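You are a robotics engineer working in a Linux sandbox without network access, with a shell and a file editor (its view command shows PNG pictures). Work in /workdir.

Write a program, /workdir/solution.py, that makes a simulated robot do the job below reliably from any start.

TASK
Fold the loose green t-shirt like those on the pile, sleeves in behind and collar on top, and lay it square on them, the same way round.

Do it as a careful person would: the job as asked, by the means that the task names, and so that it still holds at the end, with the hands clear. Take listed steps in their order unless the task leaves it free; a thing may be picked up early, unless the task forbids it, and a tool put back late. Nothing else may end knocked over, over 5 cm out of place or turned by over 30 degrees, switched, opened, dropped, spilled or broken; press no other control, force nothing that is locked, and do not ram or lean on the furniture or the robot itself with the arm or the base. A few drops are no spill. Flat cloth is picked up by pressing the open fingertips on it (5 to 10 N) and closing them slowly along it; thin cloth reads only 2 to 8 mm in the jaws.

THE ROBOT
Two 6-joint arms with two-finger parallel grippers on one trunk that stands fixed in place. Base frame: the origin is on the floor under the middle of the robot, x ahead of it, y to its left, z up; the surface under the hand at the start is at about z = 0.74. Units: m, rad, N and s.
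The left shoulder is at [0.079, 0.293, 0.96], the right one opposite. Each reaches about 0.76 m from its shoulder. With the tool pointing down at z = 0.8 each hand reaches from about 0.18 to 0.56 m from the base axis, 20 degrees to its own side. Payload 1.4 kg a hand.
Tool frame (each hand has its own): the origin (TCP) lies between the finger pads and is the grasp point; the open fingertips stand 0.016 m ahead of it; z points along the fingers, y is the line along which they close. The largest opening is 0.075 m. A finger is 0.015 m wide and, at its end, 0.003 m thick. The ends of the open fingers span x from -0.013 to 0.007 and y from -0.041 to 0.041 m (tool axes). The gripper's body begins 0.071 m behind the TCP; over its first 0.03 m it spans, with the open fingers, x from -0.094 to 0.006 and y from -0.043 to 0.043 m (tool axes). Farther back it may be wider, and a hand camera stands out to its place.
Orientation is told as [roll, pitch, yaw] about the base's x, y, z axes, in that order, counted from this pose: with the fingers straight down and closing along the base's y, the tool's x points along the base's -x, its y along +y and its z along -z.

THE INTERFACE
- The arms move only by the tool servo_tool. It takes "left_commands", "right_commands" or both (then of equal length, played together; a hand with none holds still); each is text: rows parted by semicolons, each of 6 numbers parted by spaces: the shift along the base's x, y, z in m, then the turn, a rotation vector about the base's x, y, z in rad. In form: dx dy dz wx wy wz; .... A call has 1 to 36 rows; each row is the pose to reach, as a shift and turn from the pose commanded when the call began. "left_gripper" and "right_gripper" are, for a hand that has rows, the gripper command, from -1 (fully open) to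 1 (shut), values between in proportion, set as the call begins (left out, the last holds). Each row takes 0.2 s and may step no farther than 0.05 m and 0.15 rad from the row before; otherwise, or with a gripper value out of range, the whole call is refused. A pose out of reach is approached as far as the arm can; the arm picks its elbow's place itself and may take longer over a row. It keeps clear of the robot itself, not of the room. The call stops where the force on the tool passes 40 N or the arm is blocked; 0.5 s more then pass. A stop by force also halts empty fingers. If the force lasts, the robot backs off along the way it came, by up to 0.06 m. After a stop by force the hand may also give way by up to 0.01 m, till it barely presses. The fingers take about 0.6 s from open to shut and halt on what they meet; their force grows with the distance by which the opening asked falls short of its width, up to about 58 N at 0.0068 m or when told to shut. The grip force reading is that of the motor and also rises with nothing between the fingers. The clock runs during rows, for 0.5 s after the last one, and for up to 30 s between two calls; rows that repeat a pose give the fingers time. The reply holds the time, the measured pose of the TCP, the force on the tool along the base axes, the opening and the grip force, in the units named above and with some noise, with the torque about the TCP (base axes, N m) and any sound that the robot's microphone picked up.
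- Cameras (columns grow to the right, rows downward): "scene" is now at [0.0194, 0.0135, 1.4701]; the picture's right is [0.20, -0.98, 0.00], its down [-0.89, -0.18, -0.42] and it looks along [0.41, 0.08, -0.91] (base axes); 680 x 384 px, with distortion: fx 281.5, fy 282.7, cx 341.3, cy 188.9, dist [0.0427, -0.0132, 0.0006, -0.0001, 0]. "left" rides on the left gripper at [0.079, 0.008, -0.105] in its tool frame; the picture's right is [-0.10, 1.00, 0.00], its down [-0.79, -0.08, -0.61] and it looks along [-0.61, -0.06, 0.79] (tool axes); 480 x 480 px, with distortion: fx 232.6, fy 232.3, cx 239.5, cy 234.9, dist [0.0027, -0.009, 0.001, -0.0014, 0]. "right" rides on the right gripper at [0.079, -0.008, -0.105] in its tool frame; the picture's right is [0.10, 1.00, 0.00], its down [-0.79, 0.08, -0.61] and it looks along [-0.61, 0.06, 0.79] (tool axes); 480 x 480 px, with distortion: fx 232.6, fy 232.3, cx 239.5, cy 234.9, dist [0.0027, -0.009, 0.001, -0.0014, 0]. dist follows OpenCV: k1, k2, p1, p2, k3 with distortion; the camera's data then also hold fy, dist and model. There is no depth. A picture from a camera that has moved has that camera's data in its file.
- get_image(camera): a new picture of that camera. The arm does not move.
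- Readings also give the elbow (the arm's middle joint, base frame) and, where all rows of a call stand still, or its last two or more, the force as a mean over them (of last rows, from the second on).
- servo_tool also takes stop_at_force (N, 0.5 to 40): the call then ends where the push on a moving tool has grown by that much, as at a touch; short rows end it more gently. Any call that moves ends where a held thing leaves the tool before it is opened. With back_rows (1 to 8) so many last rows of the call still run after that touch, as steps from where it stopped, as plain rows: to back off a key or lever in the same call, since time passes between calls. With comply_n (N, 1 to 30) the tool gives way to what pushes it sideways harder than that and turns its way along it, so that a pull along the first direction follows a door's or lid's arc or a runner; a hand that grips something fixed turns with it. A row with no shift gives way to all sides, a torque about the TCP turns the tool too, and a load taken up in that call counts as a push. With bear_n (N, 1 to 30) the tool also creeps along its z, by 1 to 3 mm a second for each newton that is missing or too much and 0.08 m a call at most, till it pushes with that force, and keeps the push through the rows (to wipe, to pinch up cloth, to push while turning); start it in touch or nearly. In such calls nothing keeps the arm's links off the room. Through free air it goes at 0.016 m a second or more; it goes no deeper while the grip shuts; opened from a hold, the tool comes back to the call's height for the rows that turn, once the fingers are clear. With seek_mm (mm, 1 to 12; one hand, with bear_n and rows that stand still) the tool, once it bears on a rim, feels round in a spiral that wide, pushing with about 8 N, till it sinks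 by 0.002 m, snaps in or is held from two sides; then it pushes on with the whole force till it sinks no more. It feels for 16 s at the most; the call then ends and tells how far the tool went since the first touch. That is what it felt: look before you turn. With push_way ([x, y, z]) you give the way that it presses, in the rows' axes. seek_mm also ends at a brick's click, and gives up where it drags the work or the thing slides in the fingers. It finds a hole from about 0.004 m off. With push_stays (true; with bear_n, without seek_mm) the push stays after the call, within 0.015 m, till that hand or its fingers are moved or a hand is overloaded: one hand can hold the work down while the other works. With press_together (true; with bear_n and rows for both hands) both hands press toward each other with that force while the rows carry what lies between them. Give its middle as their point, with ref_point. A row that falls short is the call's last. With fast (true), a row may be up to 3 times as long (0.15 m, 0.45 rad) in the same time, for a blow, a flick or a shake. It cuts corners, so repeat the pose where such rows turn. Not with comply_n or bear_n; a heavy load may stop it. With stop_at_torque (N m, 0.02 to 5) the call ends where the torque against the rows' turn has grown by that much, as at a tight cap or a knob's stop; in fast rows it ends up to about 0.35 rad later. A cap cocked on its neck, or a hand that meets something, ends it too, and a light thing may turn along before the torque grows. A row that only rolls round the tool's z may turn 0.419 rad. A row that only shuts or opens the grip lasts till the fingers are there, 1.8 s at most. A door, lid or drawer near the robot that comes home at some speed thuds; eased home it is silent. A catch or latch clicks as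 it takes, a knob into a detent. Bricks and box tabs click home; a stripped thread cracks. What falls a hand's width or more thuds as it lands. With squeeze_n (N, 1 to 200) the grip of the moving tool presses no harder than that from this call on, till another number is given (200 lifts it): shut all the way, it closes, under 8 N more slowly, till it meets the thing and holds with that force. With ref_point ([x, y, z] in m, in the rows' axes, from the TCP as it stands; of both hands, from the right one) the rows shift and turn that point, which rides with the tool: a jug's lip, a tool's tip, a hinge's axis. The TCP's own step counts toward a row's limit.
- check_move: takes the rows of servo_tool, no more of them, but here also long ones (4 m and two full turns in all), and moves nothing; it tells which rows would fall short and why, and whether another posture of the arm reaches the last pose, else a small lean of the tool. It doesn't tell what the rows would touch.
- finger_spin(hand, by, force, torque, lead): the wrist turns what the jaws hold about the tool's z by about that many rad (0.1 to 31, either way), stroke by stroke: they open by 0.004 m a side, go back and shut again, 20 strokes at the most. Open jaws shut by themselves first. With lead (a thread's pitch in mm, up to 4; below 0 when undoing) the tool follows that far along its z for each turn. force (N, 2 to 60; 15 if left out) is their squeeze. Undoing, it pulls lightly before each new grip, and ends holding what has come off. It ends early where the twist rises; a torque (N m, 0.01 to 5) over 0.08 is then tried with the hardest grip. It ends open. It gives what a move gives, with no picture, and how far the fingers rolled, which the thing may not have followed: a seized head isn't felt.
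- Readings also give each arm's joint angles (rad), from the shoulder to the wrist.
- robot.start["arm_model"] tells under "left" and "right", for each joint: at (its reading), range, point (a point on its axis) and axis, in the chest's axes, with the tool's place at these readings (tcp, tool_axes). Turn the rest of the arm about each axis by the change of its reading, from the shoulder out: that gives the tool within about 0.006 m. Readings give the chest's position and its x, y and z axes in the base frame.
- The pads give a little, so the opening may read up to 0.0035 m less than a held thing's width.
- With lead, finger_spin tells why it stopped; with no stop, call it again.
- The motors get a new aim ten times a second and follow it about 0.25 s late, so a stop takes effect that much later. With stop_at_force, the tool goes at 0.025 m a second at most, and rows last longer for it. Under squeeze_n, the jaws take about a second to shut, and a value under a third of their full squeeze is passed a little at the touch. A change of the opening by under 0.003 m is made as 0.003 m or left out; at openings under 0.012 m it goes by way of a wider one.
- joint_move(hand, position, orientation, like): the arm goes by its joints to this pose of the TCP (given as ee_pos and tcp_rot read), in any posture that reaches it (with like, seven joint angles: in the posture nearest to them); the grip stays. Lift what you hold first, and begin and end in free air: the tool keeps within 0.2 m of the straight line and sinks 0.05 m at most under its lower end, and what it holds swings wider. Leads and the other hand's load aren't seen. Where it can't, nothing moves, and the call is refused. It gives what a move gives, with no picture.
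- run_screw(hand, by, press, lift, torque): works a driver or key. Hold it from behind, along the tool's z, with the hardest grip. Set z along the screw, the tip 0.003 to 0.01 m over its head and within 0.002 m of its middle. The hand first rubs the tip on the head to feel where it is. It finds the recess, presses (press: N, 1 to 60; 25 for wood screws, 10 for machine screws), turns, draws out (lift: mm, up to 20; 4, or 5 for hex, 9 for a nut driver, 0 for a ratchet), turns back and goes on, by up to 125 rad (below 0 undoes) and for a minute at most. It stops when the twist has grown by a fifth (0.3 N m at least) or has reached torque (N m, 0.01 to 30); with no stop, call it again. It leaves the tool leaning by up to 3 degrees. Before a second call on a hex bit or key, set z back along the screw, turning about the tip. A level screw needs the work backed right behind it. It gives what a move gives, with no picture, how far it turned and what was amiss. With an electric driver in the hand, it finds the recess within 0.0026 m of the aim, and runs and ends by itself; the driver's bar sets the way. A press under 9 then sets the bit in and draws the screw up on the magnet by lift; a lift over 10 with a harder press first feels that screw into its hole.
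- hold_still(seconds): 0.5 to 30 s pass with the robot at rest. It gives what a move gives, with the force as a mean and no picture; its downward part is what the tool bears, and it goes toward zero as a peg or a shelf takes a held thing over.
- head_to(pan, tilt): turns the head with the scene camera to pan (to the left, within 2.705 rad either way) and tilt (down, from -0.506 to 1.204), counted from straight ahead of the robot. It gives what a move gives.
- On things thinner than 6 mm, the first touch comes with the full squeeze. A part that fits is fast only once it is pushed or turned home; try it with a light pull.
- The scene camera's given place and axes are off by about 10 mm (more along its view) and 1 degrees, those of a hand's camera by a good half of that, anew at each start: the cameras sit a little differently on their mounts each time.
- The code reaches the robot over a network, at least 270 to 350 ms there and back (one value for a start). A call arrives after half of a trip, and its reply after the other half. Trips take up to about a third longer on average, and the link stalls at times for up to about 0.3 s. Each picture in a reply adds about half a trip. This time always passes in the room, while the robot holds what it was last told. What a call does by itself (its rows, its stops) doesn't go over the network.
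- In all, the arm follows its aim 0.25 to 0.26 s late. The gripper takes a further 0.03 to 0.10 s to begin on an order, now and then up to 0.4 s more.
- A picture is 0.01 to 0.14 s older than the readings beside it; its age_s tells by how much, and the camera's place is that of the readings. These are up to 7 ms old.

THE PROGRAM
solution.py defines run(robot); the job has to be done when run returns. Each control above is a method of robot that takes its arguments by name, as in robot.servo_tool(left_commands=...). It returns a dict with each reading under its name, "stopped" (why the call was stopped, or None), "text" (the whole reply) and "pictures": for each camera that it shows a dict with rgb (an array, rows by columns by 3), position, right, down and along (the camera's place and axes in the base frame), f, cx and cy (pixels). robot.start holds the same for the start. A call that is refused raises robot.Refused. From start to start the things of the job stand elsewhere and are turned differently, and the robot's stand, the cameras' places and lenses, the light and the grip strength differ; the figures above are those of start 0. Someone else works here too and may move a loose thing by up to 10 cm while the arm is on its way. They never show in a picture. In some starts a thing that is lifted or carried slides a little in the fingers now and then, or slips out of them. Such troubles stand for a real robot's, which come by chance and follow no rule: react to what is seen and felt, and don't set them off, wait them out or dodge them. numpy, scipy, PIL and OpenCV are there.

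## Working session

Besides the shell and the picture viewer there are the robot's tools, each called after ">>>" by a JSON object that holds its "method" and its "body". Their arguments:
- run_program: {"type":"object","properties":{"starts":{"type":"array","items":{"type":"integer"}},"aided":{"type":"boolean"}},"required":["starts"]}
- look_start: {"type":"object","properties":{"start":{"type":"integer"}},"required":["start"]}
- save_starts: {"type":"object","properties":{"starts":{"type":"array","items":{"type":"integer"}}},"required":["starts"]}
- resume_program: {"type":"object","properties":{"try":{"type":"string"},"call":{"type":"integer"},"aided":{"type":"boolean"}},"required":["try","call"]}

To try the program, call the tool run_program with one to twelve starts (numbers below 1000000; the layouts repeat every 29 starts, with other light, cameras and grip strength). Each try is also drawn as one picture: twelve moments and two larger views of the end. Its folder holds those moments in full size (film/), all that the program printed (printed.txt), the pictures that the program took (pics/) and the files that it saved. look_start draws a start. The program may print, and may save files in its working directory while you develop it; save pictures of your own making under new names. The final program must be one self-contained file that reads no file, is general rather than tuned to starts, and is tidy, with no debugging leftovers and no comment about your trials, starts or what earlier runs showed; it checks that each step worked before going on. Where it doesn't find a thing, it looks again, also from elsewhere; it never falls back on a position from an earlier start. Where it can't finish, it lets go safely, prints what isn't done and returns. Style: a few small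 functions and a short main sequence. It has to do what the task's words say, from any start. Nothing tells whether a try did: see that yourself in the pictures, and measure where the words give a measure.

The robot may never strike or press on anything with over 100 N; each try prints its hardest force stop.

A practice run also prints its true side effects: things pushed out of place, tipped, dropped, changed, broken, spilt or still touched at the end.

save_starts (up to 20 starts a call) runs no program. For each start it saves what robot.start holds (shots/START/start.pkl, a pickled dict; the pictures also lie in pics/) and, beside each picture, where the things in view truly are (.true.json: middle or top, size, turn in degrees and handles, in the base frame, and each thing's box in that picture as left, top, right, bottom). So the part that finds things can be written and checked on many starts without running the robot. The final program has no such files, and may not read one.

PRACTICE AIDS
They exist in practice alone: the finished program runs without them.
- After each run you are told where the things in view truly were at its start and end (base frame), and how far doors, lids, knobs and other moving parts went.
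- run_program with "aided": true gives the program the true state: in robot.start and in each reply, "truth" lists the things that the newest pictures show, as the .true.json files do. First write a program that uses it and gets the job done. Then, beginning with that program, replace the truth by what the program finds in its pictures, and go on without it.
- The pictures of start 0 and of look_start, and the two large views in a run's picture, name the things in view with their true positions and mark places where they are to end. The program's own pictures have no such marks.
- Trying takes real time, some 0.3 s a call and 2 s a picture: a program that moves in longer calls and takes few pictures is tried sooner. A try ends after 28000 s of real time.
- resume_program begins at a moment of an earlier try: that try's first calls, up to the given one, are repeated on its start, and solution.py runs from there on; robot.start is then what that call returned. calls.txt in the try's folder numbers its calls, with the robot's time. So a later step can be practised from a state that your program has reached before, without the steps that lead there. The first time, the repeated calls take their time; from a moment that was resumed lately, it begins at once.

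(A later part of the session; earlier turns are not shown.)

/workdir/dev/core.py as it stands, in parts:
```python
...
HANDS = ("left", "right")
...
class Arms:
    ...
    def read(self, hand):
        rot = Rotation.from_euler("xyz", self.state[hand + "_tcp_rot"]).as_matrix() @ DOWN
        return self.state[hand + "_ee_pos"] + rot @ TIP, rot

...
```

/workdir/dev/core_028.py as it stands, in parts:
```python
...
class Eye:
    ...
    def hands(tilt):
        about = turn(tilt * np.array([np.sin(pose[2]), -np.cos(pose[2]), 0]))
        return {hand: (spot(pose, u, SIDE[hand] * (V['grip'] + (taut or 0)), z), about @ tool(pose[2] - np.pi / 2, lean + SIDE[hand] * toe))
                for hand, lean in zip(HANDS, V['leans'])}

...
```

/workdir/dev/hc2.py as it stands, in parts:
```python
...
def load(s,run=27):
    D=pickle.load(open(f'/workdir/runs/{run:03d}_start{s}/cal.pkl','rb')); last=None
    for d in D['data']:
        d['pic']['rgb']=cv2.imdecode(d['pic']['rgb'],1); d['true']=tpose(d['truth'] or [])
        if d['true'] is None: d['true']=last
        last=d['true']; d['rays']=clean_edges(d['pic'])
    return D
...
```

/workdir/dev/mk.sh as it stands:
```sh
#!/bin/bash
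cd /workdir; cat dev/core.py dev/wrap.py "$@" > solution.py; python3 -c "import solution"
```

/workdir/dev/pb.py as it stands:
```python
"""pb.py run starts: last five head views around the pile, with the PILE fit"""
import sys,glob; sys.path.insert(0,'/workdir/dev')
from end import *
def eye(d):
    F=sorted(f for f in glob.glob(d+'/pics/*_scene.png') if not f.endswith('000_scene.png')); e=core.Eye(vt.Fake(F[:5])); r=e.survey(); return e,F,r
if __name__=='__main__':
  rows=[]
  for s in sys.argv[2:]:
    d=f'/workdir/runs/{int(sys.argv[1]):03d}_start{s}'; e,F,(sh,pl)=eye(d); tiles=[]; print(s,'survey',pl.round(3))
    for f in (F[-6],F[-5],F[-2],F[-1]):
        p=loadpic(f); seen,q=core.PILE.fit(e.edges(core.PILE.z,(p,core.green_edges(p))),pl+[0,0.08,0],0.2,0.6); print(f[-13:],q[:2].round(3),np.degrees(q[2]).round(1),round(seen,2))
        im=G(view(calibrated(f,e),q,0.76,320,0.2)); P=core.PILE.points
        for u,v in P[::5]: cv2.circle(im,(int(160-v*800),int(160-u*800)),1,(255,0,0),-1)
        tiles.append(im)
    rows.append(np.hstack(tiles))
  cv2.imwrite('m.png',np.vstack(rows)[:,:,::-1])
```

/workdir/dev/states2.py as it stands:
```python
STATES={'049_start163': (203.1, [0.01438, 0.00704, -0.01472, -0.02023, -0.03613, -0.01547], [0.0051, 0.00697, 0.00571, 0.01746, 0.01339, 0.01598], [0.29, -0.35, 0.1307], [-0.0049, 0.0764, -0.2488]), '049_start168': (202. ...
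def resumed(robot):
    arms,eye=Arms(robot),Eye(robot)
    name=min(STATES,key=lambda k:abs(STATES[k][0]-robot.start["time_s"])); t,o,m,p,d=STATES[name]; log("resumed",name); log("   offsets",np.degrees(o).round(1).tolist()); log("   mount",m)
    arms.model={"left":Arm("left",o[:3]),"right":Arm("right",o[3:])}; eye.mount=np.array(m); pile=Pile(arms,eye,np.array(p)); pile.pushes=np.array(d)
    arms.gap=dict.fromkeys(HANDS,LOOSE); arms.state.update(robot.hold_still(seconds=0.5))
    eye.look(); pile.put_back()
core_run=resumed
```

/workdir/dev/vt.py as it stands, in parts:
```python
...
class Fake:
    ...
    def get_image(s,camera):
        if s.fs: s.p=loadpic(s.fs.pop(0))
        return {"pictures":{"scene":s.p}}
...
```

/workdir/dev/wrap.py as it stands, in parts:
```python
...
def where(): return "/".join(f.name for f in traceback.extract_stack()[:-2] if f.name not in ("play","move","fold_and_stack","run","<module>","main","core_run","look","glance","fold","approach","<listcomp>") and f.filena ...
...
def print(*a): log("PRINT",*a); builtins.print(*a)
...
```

View /workdir/dev/m.png

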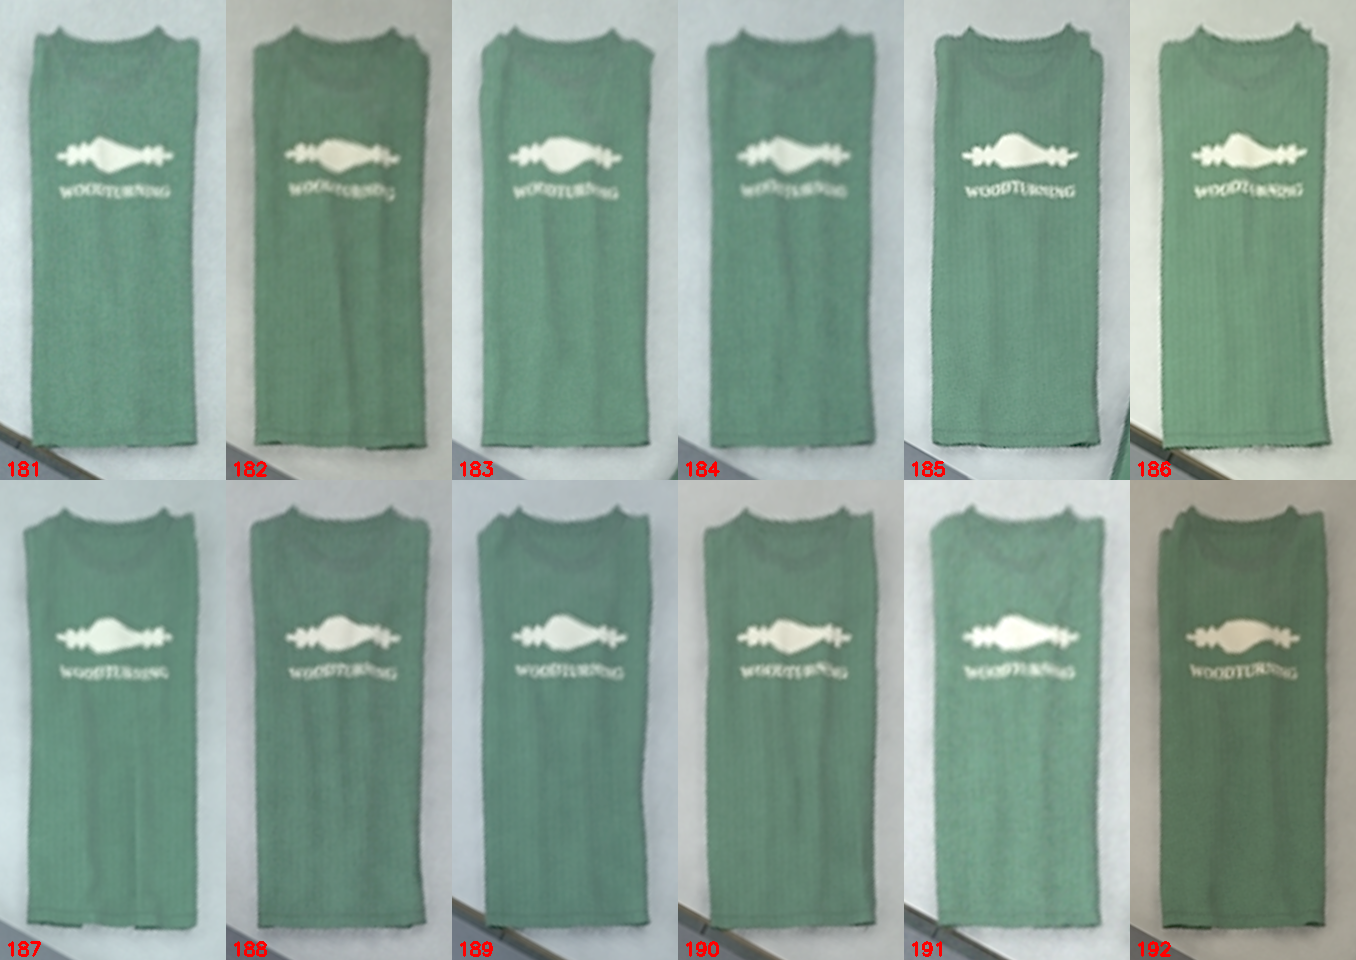

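```bash
cd /workdir && cat > dev/r182.py <<'E'

def run(robot):
    s = robot.start
    for h in HANDS: builtins.print(h, s[h+"_ee_pos"], s[h+"_tcp_rot"], s[h+"_finger_gap"], s[h+"_force"], s[h+"_gripper_force"])
    for c in ("scene","left","right"):
        r = robot.get_image(camera=c)
        builtins.print(c, [t for t in r.get("truth",[]) if "neck" in t])
E
dev/mk.sh dev/r182.py; sed -n 60,72p runs/055_start182/calls.txt; head -3 runs/055_start182/calls.txt
```

```text
60 162.0 s servo_tool
61 162.5 s get_image
62 168.4 s servo_tool
63 168.8 s get_image
64 170.5 s servo_tool
65 172.7 s servo_tool
66 178.6 s servo_tool
67 182.1 s servo_tool
68 185.8 s servo_tool
69 186.2 s get_image
70 191.6 s servo_tool
71 192.9 s servo_tool
72 198.8 s servo_tool
1 3.8 s servo_tool
2 5.3 s head_to
3 5.9 s get_image
```

>>> {"method": "resume_program", "body": {"try": "055_start182", "call": 67, "aided": true}}

```text
start 182: the program ran to its end; ended at 184 s after 3 calls; force stops 0; side effects: shirt pile was pushed out of place; work shirt is still touched; picture: runs/056_start182/film.png
truly, at the start (base frame, m): green t-shirt middle [0.469, 0.054, 0.742], its own corners (two of the hem, then the upper outer ends) [[0.215, 0.243, 0.742], [0.204, -0.121, 0.743], [0.588, -0.224, 0.743], [0.604, 0.324, 0.743]], the middle of its top edge [0.693, 0.047, 0.742], 100% lying open; folded green t-shirt middle [0.398, -0.412, 0.771], turned -60.0 degrees; folded green t-shirt middle [0.39, -0.41, 0.75], turned -63.0 degrees
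truly, at the end (base frame, m): green t-shirt middle [0.459, 0.025, 0.928], its own corners (two of the hem, then the upper outer ends) [[0.428, 0.069, 0.799], [0.486, -0.047, 0.798], [0.464, 0.054, 0.868], [0.441, 0.017, 0.879]], the middle of its top edge [0.483, 0.03, 0.815], 10% lying open; folded green t-shirt middle [0.387, -0.351, 0.771], turned -70.0 degrees; folded green t-shirt middle [0.379, -0.351, 0.75], turned -73.0 degrees
left [0.4173, 0.0746, 1.0453] [0.429, -0.918, -1.309] 0.0078 [1.6, -0.8, 0.3] 8.1
right [0.4779, -0.0266, 1.0435] [0.342, 0.56, -1.033] 0.0078 [-1.2, -0.7, -1.9] 8.4
scene [{'name': 'green t-shirt', 'centre': [0.459, 0.024, 0.928], 'corners': [[0.466, -0.091, 0.813], [0.548, -0.054, 0.842], [0.445, 0.134, 0.831], [0.386, 0.09, 0.804]], 'top_z': 1.047, 'own_corners': [[0.428, 0.069, 0.799], [0.484, -0.048, 0.798], [0.463, 0.054, 0.868], [0.441, 0.017, 0.879]], 'lies_open': 0.09, 'neck': [0.483, 0.029, 0.815]}]
left [{'name': 'green t-shirt', 'centre': [0.46, 0.025, 0.928], 'corners': [[0.468, -0.088, 0.813], [0.552, -0.052, 0.843], [0.447, 0.135, 0.832], [0.385, 0.09, 0.804]], 'top_z': 1.047, 'own_corners': [[0.43, 0.07, 0.799], [0.488, -0.046, 0.798], [0.465, 0.054, 0.868], [0.442, 0.018, 0.879]], 'lies_open': 0.1, 'neck': [0.486, 0.031, 0.815]}]
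right [{'name': 'green t-shirt', 'centre': [0.459, 0.025, 0.928], 'corners': [[0.464, -0.09, 0.813], [0.549, -0.053, 0.842], [0.445, 0.134, 0.831], [0.383, 0.089, 0.805]], 'top_z': 1.047, 'own_corners': [[0.427, 0.069, 0.799], [0.484, -0.047, 0.798], [0.464, 0.054, 0.868], [0.44, 0.017, 0.879]], 'lies_open': 0.1, 'neck': [0.483, 0.029, 0.815]}]
```

```bash
cd /workdir && cat > dev/hg.py <<'E'
"""hg.py run starts: gap at the waist pinch, and cloth corners in the hands' axes when hanging and at the end"""
import sys,re,ast,numpy as np
for s in sys.argv[2:]:
    L=open(f'/workdir/runs/{int(sys.argv[1]):03d}_start{s}/log.txt').read().split('\n'); hands={}; gaps={}; where=''; line=f'{s:>3}'; n=0
    for l in L:
        m=re.match(r'\d+ (\w+) (\S*)',l)
        if m: where=m[2]
        if m and m[1]=='servo':
            for h,p,g in re.findall(r'\| ([lr]) n\d+ \[([^\]]*)\].*?gap (\S+)',l): hands[h]=np.array(p.split(),float); gaps[h]=float(g)
        if l.startswith('   truth') and where.startswith('lay_on_pile') and n<2:
            t=ast.literal_eval(l[9:]); n+=1
            if n==1:
                a=hands['l']-hands['r']; D=np.linalg.norm(a); a/=D; o=(hands['l']+hands['r'])/2; b=np.cross(a,[0,0,1]); line+=' gap %.1f %.1f D %3.0f'%(gaps['l']*1e3,gaps['r']*1e3,D*1e3)
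            else: o=np.array(t['neck'])
            f=lambda p:'(%4.0f %4.0f)'%((p-o)@b*1e3,(p-o)@a*1e3); c=np.array(t['own_corners'])
            K=(np.array(t['corners'])-o)@a*1e3
            line+=f" | hem {f(c[0])}{f(c[1])} slv {f(c[3])}{f(c[2])} box {K.max():4.0f} {K.min():4.0f}"
    print(line)
E
python3 dev/hg.py 54 178 180 149 151 145 159 158 156 176 175 169 177; python3 - <<'E'
import numpy as np
l=np.array([0.4173, 0.0746]);r=np.array([0.4779, -0.0266]);o=(l+r)/2;a=(l-r)/np.linalg.norm(l-r);b=np.array([a[1],-a[0]])
for p in [[0.428, 0.069], [0.486, -0.047], [0.464, 0.054], [0.441, 0.017],[0.466, -0.091], [0.548, -0.054], [0.445, 0.134], [0.386, 0.09],[0.483,0.03]]: print(((p-o)@b*1e3).round(),((p-o)@a*1e3).round())
E
```

```text
6.0 49.0
-4.0 -81.0
29.0 17.0
-9.0 -3.0
-43.0 -108.0
46.0 -118.0
54.0 96.0
-19.0 88.0
33.0 -13.0Traceback (most recent call last):
  File "/workdir/dev/hg.py", line 16, in <module>
    K=(np.array(t['corners'])-o)@a*1e3
                ~^^^^^^^^^^^
KeyError: 'corners'
```

```bash
cd /workdir && ls runs/056_start182/pics; python3 - <<'E'
import cv2,glob,numpy as np
F=sorted(glob.glob('/workdir/runs/056_start182/pics/*.png'))[-3:]
T=[cv2.imread(f) for f in F]; T=[cv2.resize(t,(int(t.shape[1]*480/t.shape[0]),480)) for t in T]
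cv2.imwrite('/workdir/dev/m1.png',(255*(np.hstack(T)/255.)**0.7).astype(np.uint8))
E
```

```text
092_scene.json
092_scene.png
093_left.json
093_left.png
094_right.json
094_right.png
```

View /workdir/dev/m1.png

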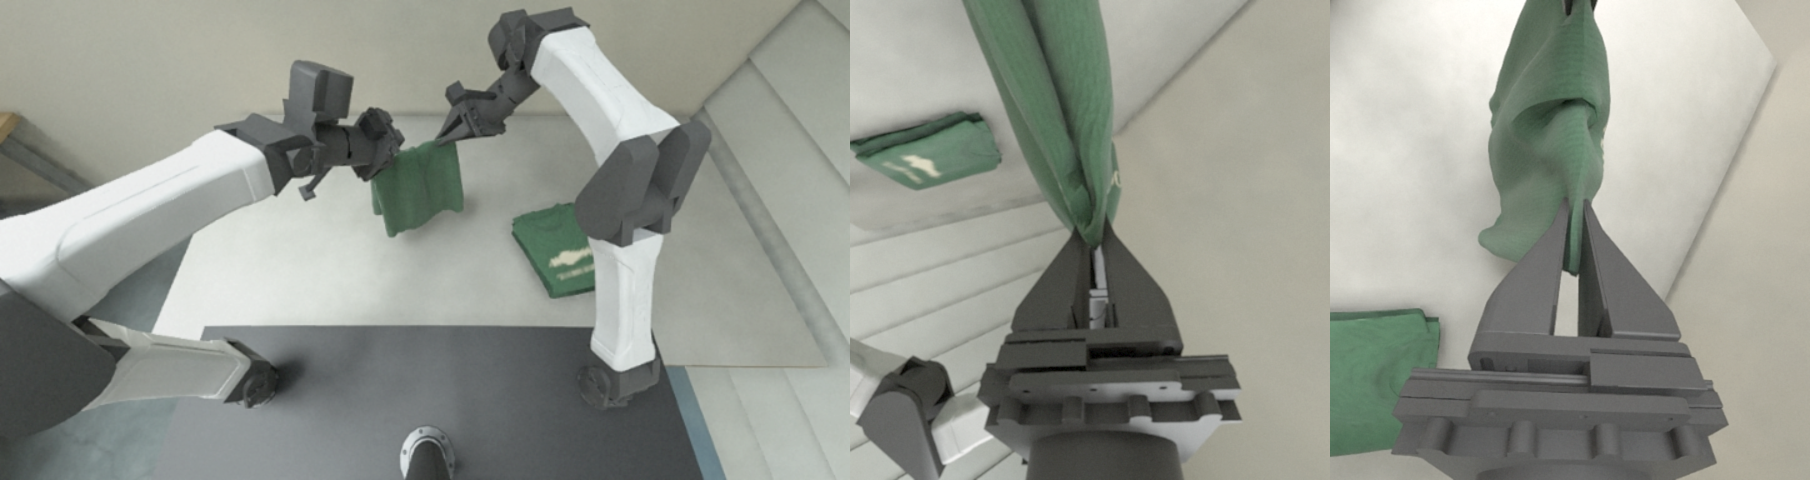

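```bash
cd /workdir && sed -i "s/^            K=.*$/            K=np.array([(np.array(t['neck'])-o)@a*1e3])/; s/box {K.max():4.0f} {K.min():4.0f}/neck {K[0]:4.0f}/" dev/hg.py && python3 dev/hg.py 54 178 180 149 151 145 159 158 156 176 175 169 177; ls -d runs/052*; python3 dev/hg.py 52 $(ls -d runs/052* | sed 's/.*start//')
```

```text
178 gap 7.6 6.5 D  94 | hem (   4   42)(  -5   -4) slv (  11  -15)(  26   40) neck    1 | hem (  -4   44)( -36    1) slv ( -76  -31)( -64   36) neck    0
180 gap 7.7 6.1 D  96 | hem (  14    2)(   2  -50) slv ( -19  -29)(  39   29) neck  -15 | hem ( -31   14)( -46  -32) slv ( -94   -9)( -54   43) neck    0
149 gap 6.5 4.9 D  94 | hem (  -7   25)(  -2    3) slv (  12  -18)(  20   45) neck   11 | hem ( -25   17)( -34   -3) slv ( -73  -19)( -64   32) neck    0
151 gap 6.7 6.2 D  98 | hem (  -7  -21)(   1  -28) slv (   5  -50)(  35   30) neck  -28 | hem ( -28    5)( -40    3) slv ( -93  -21)( -49   72) neck    0
145 gap 4.7 7.8 D  88 | hem ( -16   22)(  -7  -38) slv (  -6  -30)(   4   21) neck  -22 | hem ( -48   51)( -48  -11) slv ( -65  -10)( -54   54) neck    0
159 gap 7.6 5.4 D  97 | hem (   4   52)(  35    3) slv (  24    5)(  28   28) neck   10 | hem ( -25   50)(  -6  -15) slv ( -52   10)( -41   20) neck    0
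158 gap 7.5 7.0 D 103 | hem (  25  -29)(  22  -82) slv ( -10  -40)(  44   -5) neck  -70 | hem ( -15   45)( -21  -12) slv ( -73   19)( -35   72) neck    0
156 gap 7.2 6.9 D  95 | hem (   1   49)( -24  -10) slv ( -12  -17)(  19   39) neck   12 | hem ( -29   33)( -44  -20) slv ( -74  -32)( -55   27) neck    0
176 gap 7.8 6.5 D 102 | hem (   4   65)(   4   49) slv (   6   22)(  13   82) neck   55 | hem ( -27    8)( -26   -9) slv ( -82  -25)( -69   26) neck    0
175 gap 7.0 5.5 D  94 | hem (  13    8)(  -7  -12) slv (  -1   -9)(  32   14) neck  -18 | hem ( -12   28)( -44  -11) slv ( -80  -11)( -49    6) neck    0
169 gap 5.1 5.4 D 100 | hem (  21   39)(   6   15) slv (  22   -9)(  38   46) neck   -8 | hem (  -4   50)( -37   23) slv ( -71  -12)( -77   45) neck    0
177 gap 7.5 7.9 D  97 | hem (   5   43)(  13   12) slv (  -1   17)(  17   65) neck   27 | hem ( -28   11)( -29  -27) slv ( -80   -8)( -71   28) neck    0
runs/052_start145
runs/052_start149
runs/052_start151
runs/052_start156
runs/052_start159
runs/052_start163
runs/052_start165
runs/052_start168
runs/052_start28
runs/052_start40
runs/052_start47
runs/052_start55
145 gap 7.0 7.0 D  90 | hem (  -2   10)(  -6   -3) slv (   8  -29)(  25   23) neck  -25 | hem ( -23   21)( -42   15) slv ( -73  -14)( -53   44) neck    0
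149 gap 7.5 4.9 D  93 | hem (   9   25)(  17   -2) slv (  -6    3)(  30   22) neck   19 | hem (  -3   26)(  -2  -20) slv ( -78   -8)( -42    9) neck    0
151 gap 7.0 6.6 D  99 | hem (  -1  -25)( -28  -64) slv (  -9  -58)(  32    1) neck  -34 | hem ( -21   10)( -68  -20) slv ( -93  -12)( -36   45) neck    0
156 gap 7.0 6.9 D  94 | hem (   3   37)(  -5  -26) slv (  -5  -23)(  20   31) neck    6 | hem ( -29   46)( -32  -36) slv ( -88  -26)( -50   24) neck    0
159 gap 4.3 6.5 D  98 | hem (   7   63)(  24    5) slv (  13    8)(  28   43) neck   12 | hem (  -9   57)( -29  -17) slv ( -48   -4)( -58   22) neck    0
163 gap 6.1 7.7 D 101 | hem (   9   61)(  -6  -12) slv (   9  -15)(  29   48) neck   17 | hem ( -26   36)( -48  -29) slv ( -64  -29)( -63   34) neck    0
165 gap 6.4 7.7 D  95 | hem (   9   20)(  11  -29) slv (  22   -2)(  42    8) neck   -4 | hem ( -15   28)( -31  -25) slv ( -68    1)( -65   16) neck    0
168 gap 6.3 7.6 D 115 | hem (   7   82)(  20   68) slv (  -4   37)(  21   78) neck   82 | hem ( -17   12)( -12   -6) slv ( -66   -7)( -43    0) neck    0
 28 gap 7.3 7.3 D 101 | hem (  35   23)(  27    6) slv (  17    6)(  37   66) neck    2 | hem ( -24   47)( -36   18) slv ( -77   13)( -70   67) neck    0
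 40 gap 7.8 7.3 D  95 | hem (  -6   26)(  15  -28) slv ( -25   -9)(  20   42) neck  -15 | hem ( -35   51)( -45  -12) slv ( -85   -6)( -78   53) neck    0
 47 gap 7.8 7.0 D 103 | hem (   4   62)(  12   10) slv ( -20   12)(  23   56) neck   22 | hem ( -25   38)( -29  -22) slv ( -90  -16)( -66   41) neck    0
 55 gap 7.0 7.7 D  88 | hem (  -9  -19)( -24  -62) slv ( -17  -47)(  21    8) neck  -35 | hem ( -27   35)( -35   -8) slv ( -73    3)( -52   48) neck    0
```

>>> {"method": "resume_program", "body": {"try": "055_start182", "call": 49, "aided": true}}

```text
start 182: the program ran to its end; ended at 134 s after 3 calls; force stops 0; side effects: none; picture: runs/057_start182/film.png
truly, at the start (base frame, m): green t-shirt middle [0.469, 0.054, 0.742], its own corners (two of the hem, then the upper outer ends) [[0.215, 0.243, 0.742], [0.204, -0.121, 0.743], [0.588, -0.224, 0.743], [0.604, 0.324, 0.743]], the middle of its top edge [0.693, 0.047, 0.742], 100% lying open; folded green t-shirt middle [0.398, -0.412, 0.771], turned -60.0 degrees; folded green t-shirt middle [0.39, -0.41, 0.75], turned -63.0 degrees
truly, at the end (base frame, m): green t-shirt middle [0.451, 0.151, 0.747], its own corners (two of the hem, then the upper outer ends) [[0.384, -0.096, 0.742], [0.46, -0.108, 0.742], [0.407, 0.288, 0.745], [0.485, 0.257, 0.741]], the middle of its top edge [0.472, 0.367, 0.742], 52% lying open; folded green t-shirt middle [0.398, -0.412, 0.771], turned -60.0 degrees; folded green t-shirt middle [0.39, -0.41, 0.75], turned -63.0 degrees
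left [0.4559, 0.2903, 0.7925] [-0.035, -0.008, 1.517] 0.0751 [0.4, 0.2, 0.4] 0.1
right [0.4412, -0.0582, 0.7919] [0.011, -0.025, 1.403] 0.0742 [-1.4, -1.8, 0.4] 0.0
scene [{'name': 'green t-shirt', 'centre': [0.451, 0.151, 0.747], 'corners': [[0.528, -0.113, 0.745], [0.566, 0.347, 0.745], [0.365, 0.363, 0.742], [0.33, -0.092, 0.753]], 'top_z': 0.764, 'own_corners': [[0.384, -0.096, 0.742], [0.46, -0.108, 0.742], [0.407, 0.288, 0.745], [0.485, 0.257, 0.741]], 'lies_open': 0.52, 'neck': [0.472, 0.367, 0.742]}]
left [{'name': 'green t-shirt', 'centre': [0.451, 0.151, 0.747], 'corners': [[0.528, -0.113, 0.745], [0.566, 0.347, 0.745], [0.365, 0.363, 0.742], [0.33, -0.092, 0.753]], 'top_z': 0.764, 'own_corners': [[0.384, -0.096, 0.742], [0.46, -0.108, 0.742], [0.407, 0.288, 0.745], [0.485, 0.257, 0.741]], 'lies_open': 0.52, 'neck': [0.472, 0.367, 0.742]}]
right [{'name': 'green t-shirt', 'centre': [0.451, 0.151, 0.747], 'corners': [[0.528, -0.113, 0.745], [0.566, 0.347, 0.745], [0.365, 0.363, 0.742], [0.33, -0.092, 0.753]], 'top_z': 0.764, 'own_corners': [[0.384, -0.096, 0.742], [0.46, -0.108, 0.742], [0.407, 0.288, 0.745], [0.485, 0.257, 0.741]], 'lies_open': 0.52, 'neck': [0.472, 0.367, 0.742]}]
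```

>>> {"method": "resume_program", "body": {"try": "055_start182", "call": 61, "aided": true}}

```text
start 182: the program ran to its end; ended at 165 s after 3 calls; force stops 0; side effects: shirt pile was pushed out of place; picture: runs/058_start182/film.png
truly, at the start (base frame, m): green t-shirt middle [0.469, 0.054, 0.742], its own corners (two of the hem, then the upper outer ends) [[0.215, 0.243, 0.742], [0.204, -0.121, 0.743], [0.588, -0.224, 0.743], [0.604, 0.324, 0.743]], the middle of its top edge [0.693, 0.047, 0.742], 100% lying open; folded green t-shirt middle [0.398, -0.412, 0.771], turned -60.0 degrees; folded green t-shirt middle [0.39, -0.41, 0.75], turned -63.0 degrees
truly, at the end (base frame, m): green t-shirt middle [0.471, 0.033, 0.747], its own corners (two of the hem, then the upper outer ends) [[0.225, -0.048, 0.742], [0.256, -0.118, 0.742], [0.564, 0.145, 0.745], [0.58, 0.063, 0.741]], the middle of its top edge [0.666, 0.132, 0.742], 53% lying open; folded green t-shirt middle [0.387, -0.351, 0.771], turned -70.0 degrees; folded green t-shirt middle [0.379, -0.351, 0.75], turned -73.0 degrees
left [0.2667, 0.557, 0.936] [0.005, -0.029, 0.839] 0.0739 [-1.5, -1.9, -0.6] 0.1
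right [0.2545, -0.6264, 0.9682] [0.019, -0.02, -0.874] 0.0742 [-0.5, 2.4, -1.2] 0.0
scene [{'name': 'green t-shirt', 'centre': [0.471, 0.033, 0.747], 'corners': [[0.29, -0.177, 0.745], [0.697, 0.038, 0.745], [0.605, 0.221, 0.742], [0.199, 0.0, 0.742]], 'top_z': 0.763, 'own_corners': [[0.225, -0.048, 0.742], [0.256, -0.118, 0.742], [0.564, 0.145, 0.745], [0.58, 0.063, 0.741]], 'lies_open': 0.53, 'neck': [0.666, 0.132, 0.742]}]
left [{'name': 'green t-shirt', 'centre': [0.471, 0.033, 0.747], 'corners': [[0.29, -0.177, 0.745], [0.697, 0.038, 0.745], [0.605, 0.221, 0.742], [0.199, 0.0, 0.742]], 'top_z': 0.763, 'own_corners': [[0.225, -0.048, 0.742], [0.256, -0.118, 0.742], [0.564, 0.145, 0.745], [0.58, 0.063, 0.741]], 'lies_open': 0.53, 'neck': [0.666, 0.132, 0.742]}]
right [{'name': 'green t-shirt', 'centre': [0.471, 0.033, 0.747], 'corners': [[0.29, -0.177, 0.745], [0.697, 0.038, 0.745], [0.605, 0.221, 0.742], [0.199, 0.0, 0.742]], 'top_z': 0.763, 'own_corners': [[0.225, -0.048, 0.742], [0.256, -0.118, 0.742], [0.564, 0.145, 0.745], [0.58, 0.063, 0.741]], 'lies_open': 0.53, 'neck': [0.666, 0.132, 0.742]}]
```

```bash
cd /workdir && python3 dev/wid.py 54 178 180 149 151 145 159 158 156 176 175 169 177; cat runs/055_start182/calls.txt | sed -n 26,49p
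```

```text
178  85  1.0 |  94  -96 =191 |  97  -99 =196 | 100  -98 =198 |  97  -98 =195 |  98  -99 =198  neck    2 hem   32  -29 slv  -46   53 top 27
178  30  1.0 |  96  -96 =192 |  96  -97 =194 |  98  -96 =194 |  96  -96 =193 |  97  -99 =196  neck   -4 hem   32  -31 slv  -48   48 top 25
178  29  1.0 |  96  -97 =193 |  96  -98 =194 |  98  -95 =193 |  96  -96 =192 |  97  -99 =196  neck   -4 hem   32  -32 slv  -47   49 top 25
180  82  1.0 |  90  -96 =186 |  95  -91 =185 |  91  -93 =184 |  94  -96 =190 |  97  -96 =192  neck   -1 hem   32  -25 slv  -41   54 top 23
180  29  1.0 |  92  -94 =185 |  92  -91 =183 |  91  -92 =184 |  93  -95 =189 |  95  -97 =192  neck   -3 hem   33  -26 slv  -39   54 top 21
180  29  1.0 |  92  -94 =185 |  92  -91 =183 |  92  -92 =184 |  94  -95 =188 |  95  -96 =192  neck   -3 hem   33  -26 slv  -39   54 top 21
149  83  1.0 |  93  -94 =187 |  94  -90 =184 |  93  -96 =190 |  94  -97 =191 |  99  -96 =195  neck    4 hem   29  -18 slv  -47   56 top 25
149  29  1.0 |  93  -93 =186 |  92  -90 =182 |  93  -93 =185 |  93  -95 =189 |  96  -96 =192  neck   -2 hem   29  -18 slv  -46   53 top 26
149  29  1.0 |  93  -93 =186 |  91  -90 =181 |  93  -93 =185 |  94  -95 =189 |  97  -96 =192  neck   -1 hem   29  -19 slv  -46   54 top 26
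151  84 0.97 |  90  -90 =180 |  94  -92 =186 |  93  -92 =185 |  89  -91 =180 |  92  -89 =182  neck   -1 hem   34  -19 slv  -47   52 top 28
151  29 0.99 |  89  -92 =180 |  95  -92 =187 |  92  -90 =182 |  90  -90 =179 |  90  -90 =180  neck   -4 hem   34  -20 slv  -46   51 top 22
151  29 0.99 |  89  -92 =181 |  95  -92 =187 |  92  -90 =182 |  90  -90 =180 |  90  -91 =181  neck   -4 hem   34  -20 slv  -46   51 top 22
145  84  1.0 |  91  -94 =185 |  93  -90 =184 |  95  -95 =191 |  94 -100 =195 | 101  -98 =199  neck   -3 hem   24  -21 slv  -56   47 top 25
145  29  1.0 |  91  -93 =184 |  92  -91 =183 |  94  -94 =188 |  93  -97 =190 |  98  -98 =195  neck   -7 hem   25  -21 slv  -57   46 top 24
145  29  1.0 |  92 -163 =255 |  92  -91 =183 |  94  -94 =188 |  93  -97 =190 |  98  -98 =196  neck   -6 hem   26  -21 slv  -57   46 top 24
159  86  1.0 |  93  -95 =188 |  96  -92 =188 |  97 -100 =197 |  98 -103 =200 | 102 -102 =204  neck    6 hem   40  -18 slv  -49   46 top 21
159  29  1.0 |  92  -95 =187 |  95  -92 =187 |  96  -96 =192 |  97  -98 =196 | 101 -102 =203  neck    2 hem   42  -18 slv  -48   45 top 21
159  29  1.0 |  92  -95 =187 |  95  -92 =187 |  96  -97 =193 |  97  -99 =196 | 100 -102 =202  neck    2 hem   42  -18 slv  -48   45 top 21
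158  84 0.99 |  97  -99 =196 |  97  -94 =191 |  94  -95 =189 |  92  -94 =186 |  95  -92 =188  neck    4 hem   42  -23 slv  -60   53 top 24
158  29  1.0 |  95  -98 =193 |  96  -94 =191 |  93  -92 =186 |  91  -93 =184 |  92  -94 =187  neck   -0 hem   41  -24 slv  -59   53 top 23
158  29  1.0 |  95  -98 =193 |  96  -95 =191 |  94  -92 =186 |  91  -93 =184 |  93  -94 =187  neck   -0 hem   41  -24 slv  -59   53 top 23
156  84  1.0 |  96  -95 =191 |  95  -94 =188 |  95  -96 =192 |  94  -99 =193 |  99  -95 =194  neck    3 hem   45  -23 slv  -47   55 top 23
156  30  1.0 |  97  -94 =190 |  94  -94 =188 |  93  -96 =189 |  94  -97 =190 |  98  -93 =191  neck    0 hem   46  -25 slv  -48   52 top 23
156  30  1.0 | 100 -109 =209 |  96  -92 =189 |  94  -94 =188 |  93  -97 =190 |  97  -95 =192  neck   -2 hem   50  -22 slv  -48   51 top 23
156  30  1.0 | 100 -109 =209 |  97  -92 =189 |  94  -95 =189 |  93  -97 =190 |  97  -95 =191  neck   -2 hem   50  -22 slv  -48   51 top 23
176  86  1.0 |  92  -94 =186 |  99  -97 =196 |  97  -98 =195 |  95  -97 =193 |  98  -96 =194  neck   -6 hem   56  -14 slv  -40   58 top 23
176  29  1.0 |  92  -95 =187 |  97  -97 =194 |  96  -96 =192 |  95  -95 =190 |  97  -97 =193  neck   -8 hem   57  -16 slv  -37   57 top 25
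175  84 0.97 |  97  -97 =195 |  96  -97 =193 |  95  -95 =190 |  96  -93 =189 |  96  -96 =193  neck   16 hem   35  -22 slv  -40   43 top 26
175  29 0.98 |  96 -128 =224 |  95  -97 =192 |  95  -93 =188 |  95  -93 =188 |  92  -96 =188  neck   12 hem   33  -24 slv  -38   41 top 25
169  83  1.0 |  91 -102 =192 |  99  -93 =192 |  97  -96 =193 |  97  -97 =194 |  98 -100 =198  neck    5 hem   47  -23 slv  -49   61 top 23
169  29  1.0 |  91  -99 =190 |  97  -92 =189 |  95  -93 =188 |  95  -95 =190 |  96  -99 =194  neck   -1 hem   46  -25 slv  -51   58 top 21
177  83  1.0 |  94  -92 =186 |  94  -95 =188 |  96  -96 =191 |  95  -96 =191 |  96  -95 =191  neck    0 hem   27  -22 slv  -31   52 top 22
177  29  1.0 |  93  -93 =186 |  92  -92 =184 |  94  -93 =188 |  95  -95 =189 |  95  -96 =191  neck   -1 hem   29  -21 slv  -29   53 top 22
26 60.9 s servo_tool
27 61.4 s get_image
28 67.8 s servo_tool
29 68.2 s get_image
30 70.2 s servo_tool
31 72.3 s servo_tool
32 78.3 s servo_tool
33 81.8 s servo_tool
34 86.1 s servo_tool
35 87.5 s servo_tool
36 93.0 s servo_tool
37 93.4 s get_image
38 99.6 s servo_tool
39 100.1 s get_image
40 102.0 s servo_tool
41 104.1 s servo_tool
42 109.9 s servo_tool
43 113.6 s servo_tool
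44 117.7 s servo_tool
45 119.1 s servo_tool
46 124.8 s servo_tool
47 125.1 s get_image
48 131.7 s servo_tool
49 132.2 s get_image
```

```bash
cd /workdir && for f in dev/core_0{22,26,33,40,48,49,53}.py; do echo $f; grep -n "^FOLDS\|^HOLD" $f; done; cat dev/var.py | head -40; python3 -c "
import json;print(json.load(open('start0/pics/000_scene.true.json')))" 2>/dev/null | cut -c1-1500; ls shots | head -40
```

```text
dev/core_022.py
dev/core_026.py
dev/core_033.py
dev/core_040.py
323:FOLDS = {FLAT: (1, (0.101, 0.095), -0.02), HALF_DONE: (-1, (0.099, 0.092), 0.004)}
dev/core_048.py
323:FOLDS = {FLAT: (1, (0.101, 0.095), -0.02), HALF_DONE: (-1, (0.099, 0.092), 0.004)}
dev/core_049.py
38:HOLD, LEANS = 0.051, (0.72, -0.35)
331:FOLDS = {FLAT: (1, (0.099, 0.095), -0.02), HALF_DONE: (-1, (0.102, 0.092), 0.004)}
dev/core_053.py
38:HOLD, LEANS = 0.051, (0.72, -0.35)
331:FOLDS = {FLAT: (1, (0.099, 0.095), -0.02), HALF_DONE: (-1, (0.102, 0.092), 0.004)}
HOLD,LEANS=0.053,(0.72,-0.35); P.update(lift=[[(0.04,-0.014,0.125),(0.13,-0.014,0.25),(0.3,-0.014,0.25)]]); LANDING=[(0.108,0.26,-0.005,0.2),(0.108,0.22,-0.005,0.2),(0.088,0.19,-0.005,0.2),(0.048,0.145,-0.005,0.2),(0.003,0.1,-0.003,0.18),(-0.059,0.05,0.002,0.14),(-0.089,0.035,0.008,0.05),(-0.089,0.022,0.012,0)]
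def variant(n): log("VAR",'HOLD,LEANS=0.053,(0.72,-0.35); P.update(lift=[[(0.04,-0.014,0.125),(0.13,-0.014,0.25),(0.3,-0.014,0.25)]]); LANDING=[(0.108,0.26,-0.005,0.2),(0.108,0.22,-0.005,0.2),(0.088,0.19,-0.005,0.2),(0.048,0.145,-0.005,0.2),(0.003,0.1,-0.003,0.18),(-0.059,0.05,0.002,0.14),(-0.089,0.035,0.008,0.05),(-0.089,0.022,0.012,0)]')
0
1
10
11
12
13
14
15
16
17
18
19
2
20
21
22
23
24
25
26
27
28
3
35
4
48
5
6
64
7
77
8
9
```

```bash
cd /workdir && ls shots/8/pics | head; cat shots/8/pics/*scene.true.json | tr -d ' \n' | cut -c1-1500; echo; cat dev/hang.py | head -30; cat dev/mkres2.py | head -60
```

```text
000_left.json
000_left.png
000_left.true.json
000_right.json
000_right.png
000_right.true.json
000_scene.json
000_scene.png
000_scene.true.json
{"time_s":0.0,"things":[{"name":"greent-shirt","centre":[0.469,0.054,0.742],"corners":[[0.588,-0.224,0.743],[0.604,0.324,0.743],[0.215,0.243,0.742],[0.204,-0.121,0.743]],"top_z":0.747,"own_corners":[[0.215,0.243,0.742],[0.204,-0.121,0.743],[0.588,-0.224,0.743],[0.604,0.324,0.743]],"lies_open":1.0,"neck":[0.693,0.047,0.742],"box":[273,109,450,273]},{"name":"foldedgreent-shirt","centre":[0.398,-0.412,0.771],"size":[0.215,0.244,0.021],"yaw":-60.0,"tilt":0,"foot_top_z":[0.761,0.781],"box":[478,175,595,269]},{"name":"foldedgreent-shirt","centre":[0.39,-0.41,0.75],"size":[0.215,0.244,0.021],"yaw":-63.0,"tilt":0,"foot_top_z":[0.74,0.761],"box":[474,195,588,273]}]}

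import sys,re,ast,numpy as np
sys.path.insert(0,'/workdir/dev'); import core
run=int(sys.argv[1])
for s in sys.argv[2:]:
    L=open(f'/workdir/runs/{run:03d}_start{s}/log.txt').read().split('\n')
    out=[];last=None;var=''
    for i,l in enumerate(L):
        if l.startswith('VAR'): var=l
        if l.startswith('   truth'): 
            t=ast.literal_eval(l[9:]); 
            if not out and not any(x.startswith('HANG') for x in L[:i]): last=t
        if l.startswith('HANG'):
            pose=np.array([float(x) for x in re.findall(r'float64\(([^)]*)\)',l)])
            tt=[x for x in L[i:i+4] if x.startswith('   truth')]
            if not tt: out.append('   ?   '); continue
            t=ast.literal_eval(tt[0][9:]); c=core.own_axes(pose,np.array(t['own_corners']))*1000
            out.append('%3.0f/%3.0f'%(c[2,1]-c[3,1],c[0,1]-c[1,1]))
    if out:
        c=core.own_axes(pose,np.array(last['own_corners']))*1000
        print(s,var,'table %3.0f/%3.0f'%(c[2,1]-c[3,1],c[0,1]-c[1,1])); print('   ',' '.join(out))
    else: print(s,var,'none')
"""mkres2.py dirs: states before the push back of unaided runs -> states2.py"""
import sys,glob,pickle; sys.path.insert(0,'/workdir/dev')
from pb import *
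from scipy.spatial.transform import Rotation
def mount(n,h):
    st=pickle.load(open(f'/workdir/shots/{n}/start.pkl','rb')); R=Rotation.from_euler('xyz',st[h+'_tcp_rot']).as_matrix()@core.DOWN; o,A=core.camera(st['pictures'][h])
    return R.T@(o-st[h+'_ee_pos']),R.T@A
for n in (0,5,18): print(mount(n,'right')[0].round(4),mount(n,'right')[1].round(3).ravel())
S={}
for name in sys.argv[1:]:
    d='/workdir/runs/'+name; e,F,(sh,pl)=eye(d); o=[]
    for h in core.HANDS:
        m,M=mount(0,h); f=[]
        for x in sorted(glob.glob(d+f'/pics/*_{h}.png'))[1:4]:
            p=loadpic(x); c,A=core.camera(p); R=A@M.T; f+=core.wrist_offsets(h,(c-R@m+R@core.TIP,R),p,sh,pl)
        print(h,np.degrees(f).round(1).tolist()); o+=np.median(f,0).round(5).tolist()
    fit=lambda f,g:core.PILE.fit(e.edges(core.PILE.z,(loadpic(f),core.green_edges(loadpic(f)))),g,0.2,0.6)[1]
    a=fit(F[-7],pl); b=fit(F[-6],pl+[0,0.08,0]); c=fit(F[-5],b)
    L=[l.split() for l in open(d+'/calls.txt') if l[0].isdigit()]; g=[l for l in L if l[3]=='get_image'][-2]
    S[name]=(float(g[1]),o,e.mount.round(5).tolist(),c.round(4).tolist(),(b-a).round(4).tolist()); print(name,g,S[name][3:])
open('/workdir/dev/states2.py','w').write('STATES='+repr(S)+'''
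def resumed(robot):
    arms,eye=Arms(robot),Eye(robot)
    name=min(STATES,key=lambda k:abs(STATES[k][0]-robot.start["time_s"])); t,o,m,p,d=STATES[name]; log("resumed",name); log("   offsets",np.degrees(o).round(1).tolist()); log("   mount",m)
    arms.model={"left":Arm("left",o[:3]),"right":Arm("right",o[3:])}; eye.mount=np.array(m); pile=Pile(arms,eye,np.array(p)); pile.pushes=np.array(d)
    arms.gap=dict.fromkeys(HANDS,LOOSE); arms.state.update(robot.hold_still(seconds=0.5))
    eye.look(); pile.put_back()
core_run=resumed
''')
```

>>> {"method": "resume_program", "body": {"try": "055_start182", "call": 66, "aided": true}}

```text
start 182: the program ran to its end; ended at 180 s after 3 calls; force stops 0; side effects: shirt pile was pushed out of place; work shirt is still touched; picture: runs/059_start182/film.png
truly, at the start (base frame, m): green t-shirt middle [0.469, 0.054, 0.742], its own corners (two of the hem, then the upper outer ends) [[0.215, 0.243, 0.742], [0.204, -0.121, 0.743], [0.588, -0.224, 0.743], [0.604, 0.324, 0.743]], the middle of its top edge [0.693, 0.047, 0.742], 100% lying open; folded green t-shirt middle [0.398, -0.412, 0.771], turned -60.0 degrees; folded green t-shirt middle [0.39, -0.41, 0.75], turned -63.0 degrees
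truly, at the end (base frame, m): green t-shirt middle [0.473, 0.026, 0.747], its own corners (two of the hem, then the upper outer ends) [[0.247, -0.033, 0.742], [0.295, -0.123, 0.741], [0.549, 0.127, 0.745], [0.565, 0.046, 0.741]], the middle of its top edge [0.649, 0.11, 0.742], 47% lying open; folded green t-shirt middle [0.387, -0.351, 0.771], turned -70.0 degrees; folded green t-shirt middle [0.379, -0.351, 0.75], turned -73.0 degrees
left [0.4343, 0.0691, 0.7653] [0.014, -0.803, -1.072] 0.0081 [-3.4, 1.5, 9.8] 9.6
right [0.486, -0.0192, 0.7608] [-0.019, 0.429, -1.162] 0.0081 [-1.8, -2.1, 9.3] 10.2
scene [{'name': 'green t-shirt', 'centre': [0.473, 0.026, 0.747], 'corners': [[0.335, -0.177, 0.747], [0.677, 0.01, 0.745], [0.589, 0.202, 0.745], [0.225, 0.014, 0.747]], 'top_z': 0.774, 'own_corners': [[0.247, -0.033, 0.742], [0.295, -0.123, 0.741], [0.549, 0.127, 0.745], [0.565, 0.046, 0.741]], 'lies_open': 0.47, 'neck': [0.649, 0.11, 0.742]}]
left [{'name': 'green t-shirt', 'centre': [0.473, 0.026, 0.747], 'corners': [[0.335, -0.177, 0.747], [0.677, 0.01, 0.745], [0.589, 0.202, 0.745], [0.225, 0.014, 0.747]], 'top_z': 0.774, 'own_corners': [[0.247, -0.033, 0.742], [0.295, -0.123, 0.741], [0.549, 0.127, 0.745], [0.565, 0.046, 0.741]], 'lies_open': 0.47, 'neck': [0.649, 0.11, 0.742]}]
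right [{'name': 'green t-shirt', 'centre': [0.473, 0.026, 0.747], 'corners': [[0.335, -0.177, 0.747], [0.677, 0.01, 0.745], [0.589, 0.202, 0.745], [0.225, 0.014, 0.747]], 'top_z': 0.774, 'own_corners': [[0.247, -0.033, 0.742], [0.295, -0.123, 0.741], [0.549, 0.127, 0.745], [0.565, 0.046, 0.741]], 'lies_open': 0.47, 'neck': [0.649, 0.11, 0.742]}]
```

```bash
cd /workdir && cp dev/core.py solution.py; for r in 052 054; do for d in runs/${r}_start*; do python3 - "$d" <<'E'
import sys,ast
L=[l for l in open(sys.argv[1]+'/log.txt') if l.startswith('   truth')]
t=ast.literal_eval(L[-1][9:]); print(sys.argv[1][5:], 'top',round((t['top_z']-.781)*1000),'mid',round((t['centre'][2]-.781)*1000),'open',t['lies_open'],end=' | ')
E
done; echo; done; cat dev/x1.py | head -30; cat dev/pats.py | head -30
```

```text
052_start145 top 45 mid 18 open 0.26 | 052_start149 top 39 mid 17 open 0.28 | 052_start151 top 40 mid 16 open 0.28 | 052_start156 top 45 mid 16 open 0.27 | 052_start159 top 40 mid 16 open 0.28 | 052_start163 top 44 mid 17 open 0.27 | 052_start165 top 42 mid 16 open 0.27 | 052_start168 top 39 mid 14 open 0.28 | 052_start28 top 41 mid 17 open 0.27 | 052_start40 top 41 mid 18 open 0.27 | 052_start47 top 43 mid 17 open 0.27 | 052_start55 top 41 mid 17 open 0.27 | 
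054_start145 top 43 mid 18 open 0.27 | 054_start149 top 43 mid 17 open 0.27 | 054_start151 top 44 mid 18 open 0.25 | 054_start156 top 42 mid 18 open 0.27 | 054_start158 top 42 mid 17 open 0.26 | 054_start159 top 42 mid 16 open 0.28 | 054_start169 top 43 mid 17 open 0.27 | 054_start175 top 44 mid 18 open 0.27 | 054_start176 top 44 mid 16 open 0.28 | 054_start177 top 39 mid 15 open 0.28 | 054_start178 top 39 mid 16 open 0.27 | 054_start180 top 42 mid 17 open 0.27 | 
def core_run(robot):
    arms,eye=Arms(robot),Eye(robot)
    arms.gap={h:0 for h in HANDS}
    P=arms.here(); mid=(P['left'][0]+P['right'][0])/2; d=P['left'][0]-P['right'][0]
    pose=np.array([0.46,0.03,np.arctan2(d[1],d[0])-np.pi/2]); half=np.hypot(*d[:2])/2
    def at(toe,spread,z=1.04):
        return {h:(spot(pose,0,SIDE[h]*(half+spread/2),z),tool(pose[2]-np.pi/2,l+SIDE[h]*toe)) for h,l in (("left",0.6),("right",-0.15))}
    robot.head_to(pan=0.05,tilt=0.95)
    for toe,spread in ((0,0),(0.25,0),(0.5,0),(0.5,0.015),(0.25,0.015),(0,0.015),(0,0.03),(0,0),(-0.2,0)):
        arms.move([at(toe,spread)],step=0.035,hold=2)
        log('toe',toe,'spread',spread)
        r=robot.get_image(camera='scene')
        t=[t for t in r['truth'] if 'neck' in t][0]; o=lambda p:'(%4.0f %4.0f %4.0f)'%(*(own_axes(pose,np.array([p]))[0]*1000),(p[2]-1.04)*1000); c=t['own_corners']
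        print(toe,spread,'neck',o(t['neck']),'hem',o(c[0]),o(c[1]),'slv',o(c[3]),o(c[2]),arms.state['left_force'],arms.state['left_finger_gap'],arms.state['right_finger_gap'])
import sys; from wid import *; from fin import pileview,G
import cv2
T=[]
for r,s in [(22,2),(22,5),(22,0),(22,12),(22,7),(22,1),(22,3),(22,4),(22,8),(20,19),(20,3),(20,4)]:
    E=entries(f'/workdir/runs/{r:03d}_start{s}'); q,pile=vt.truth(s); row=''
    for x in E[-2:]:
        t=x['truth']; o=lambda p:'(%4.0f %4.0f %3.0f)'%tuple(np.r_[core.own_axes(pile,np.array([p]))[0],p[2]-0.781]*1000)
        row+=' | c'+o(t['centre'])+' top %d'%round((t['top_z']-.781)*1000)+' neck'+o(t['neck'])+' hemR'+o(t['own_corners'][1])
        T.append(G(pileview(x['file'],pile,0.79,0.34/240))[:240,:240])
    print(r,s,row)
cv2.imwrite('m.png',np.vstack([np.hstack(T[i:i+8]) for i in range(0,len(T),8)])[:,:,::-1])
```

```bash
cd /workdir && cp dev/core.py solution.py && cmp solution.py runs/055_start181/solution.py && echo same
```

```text
same
```

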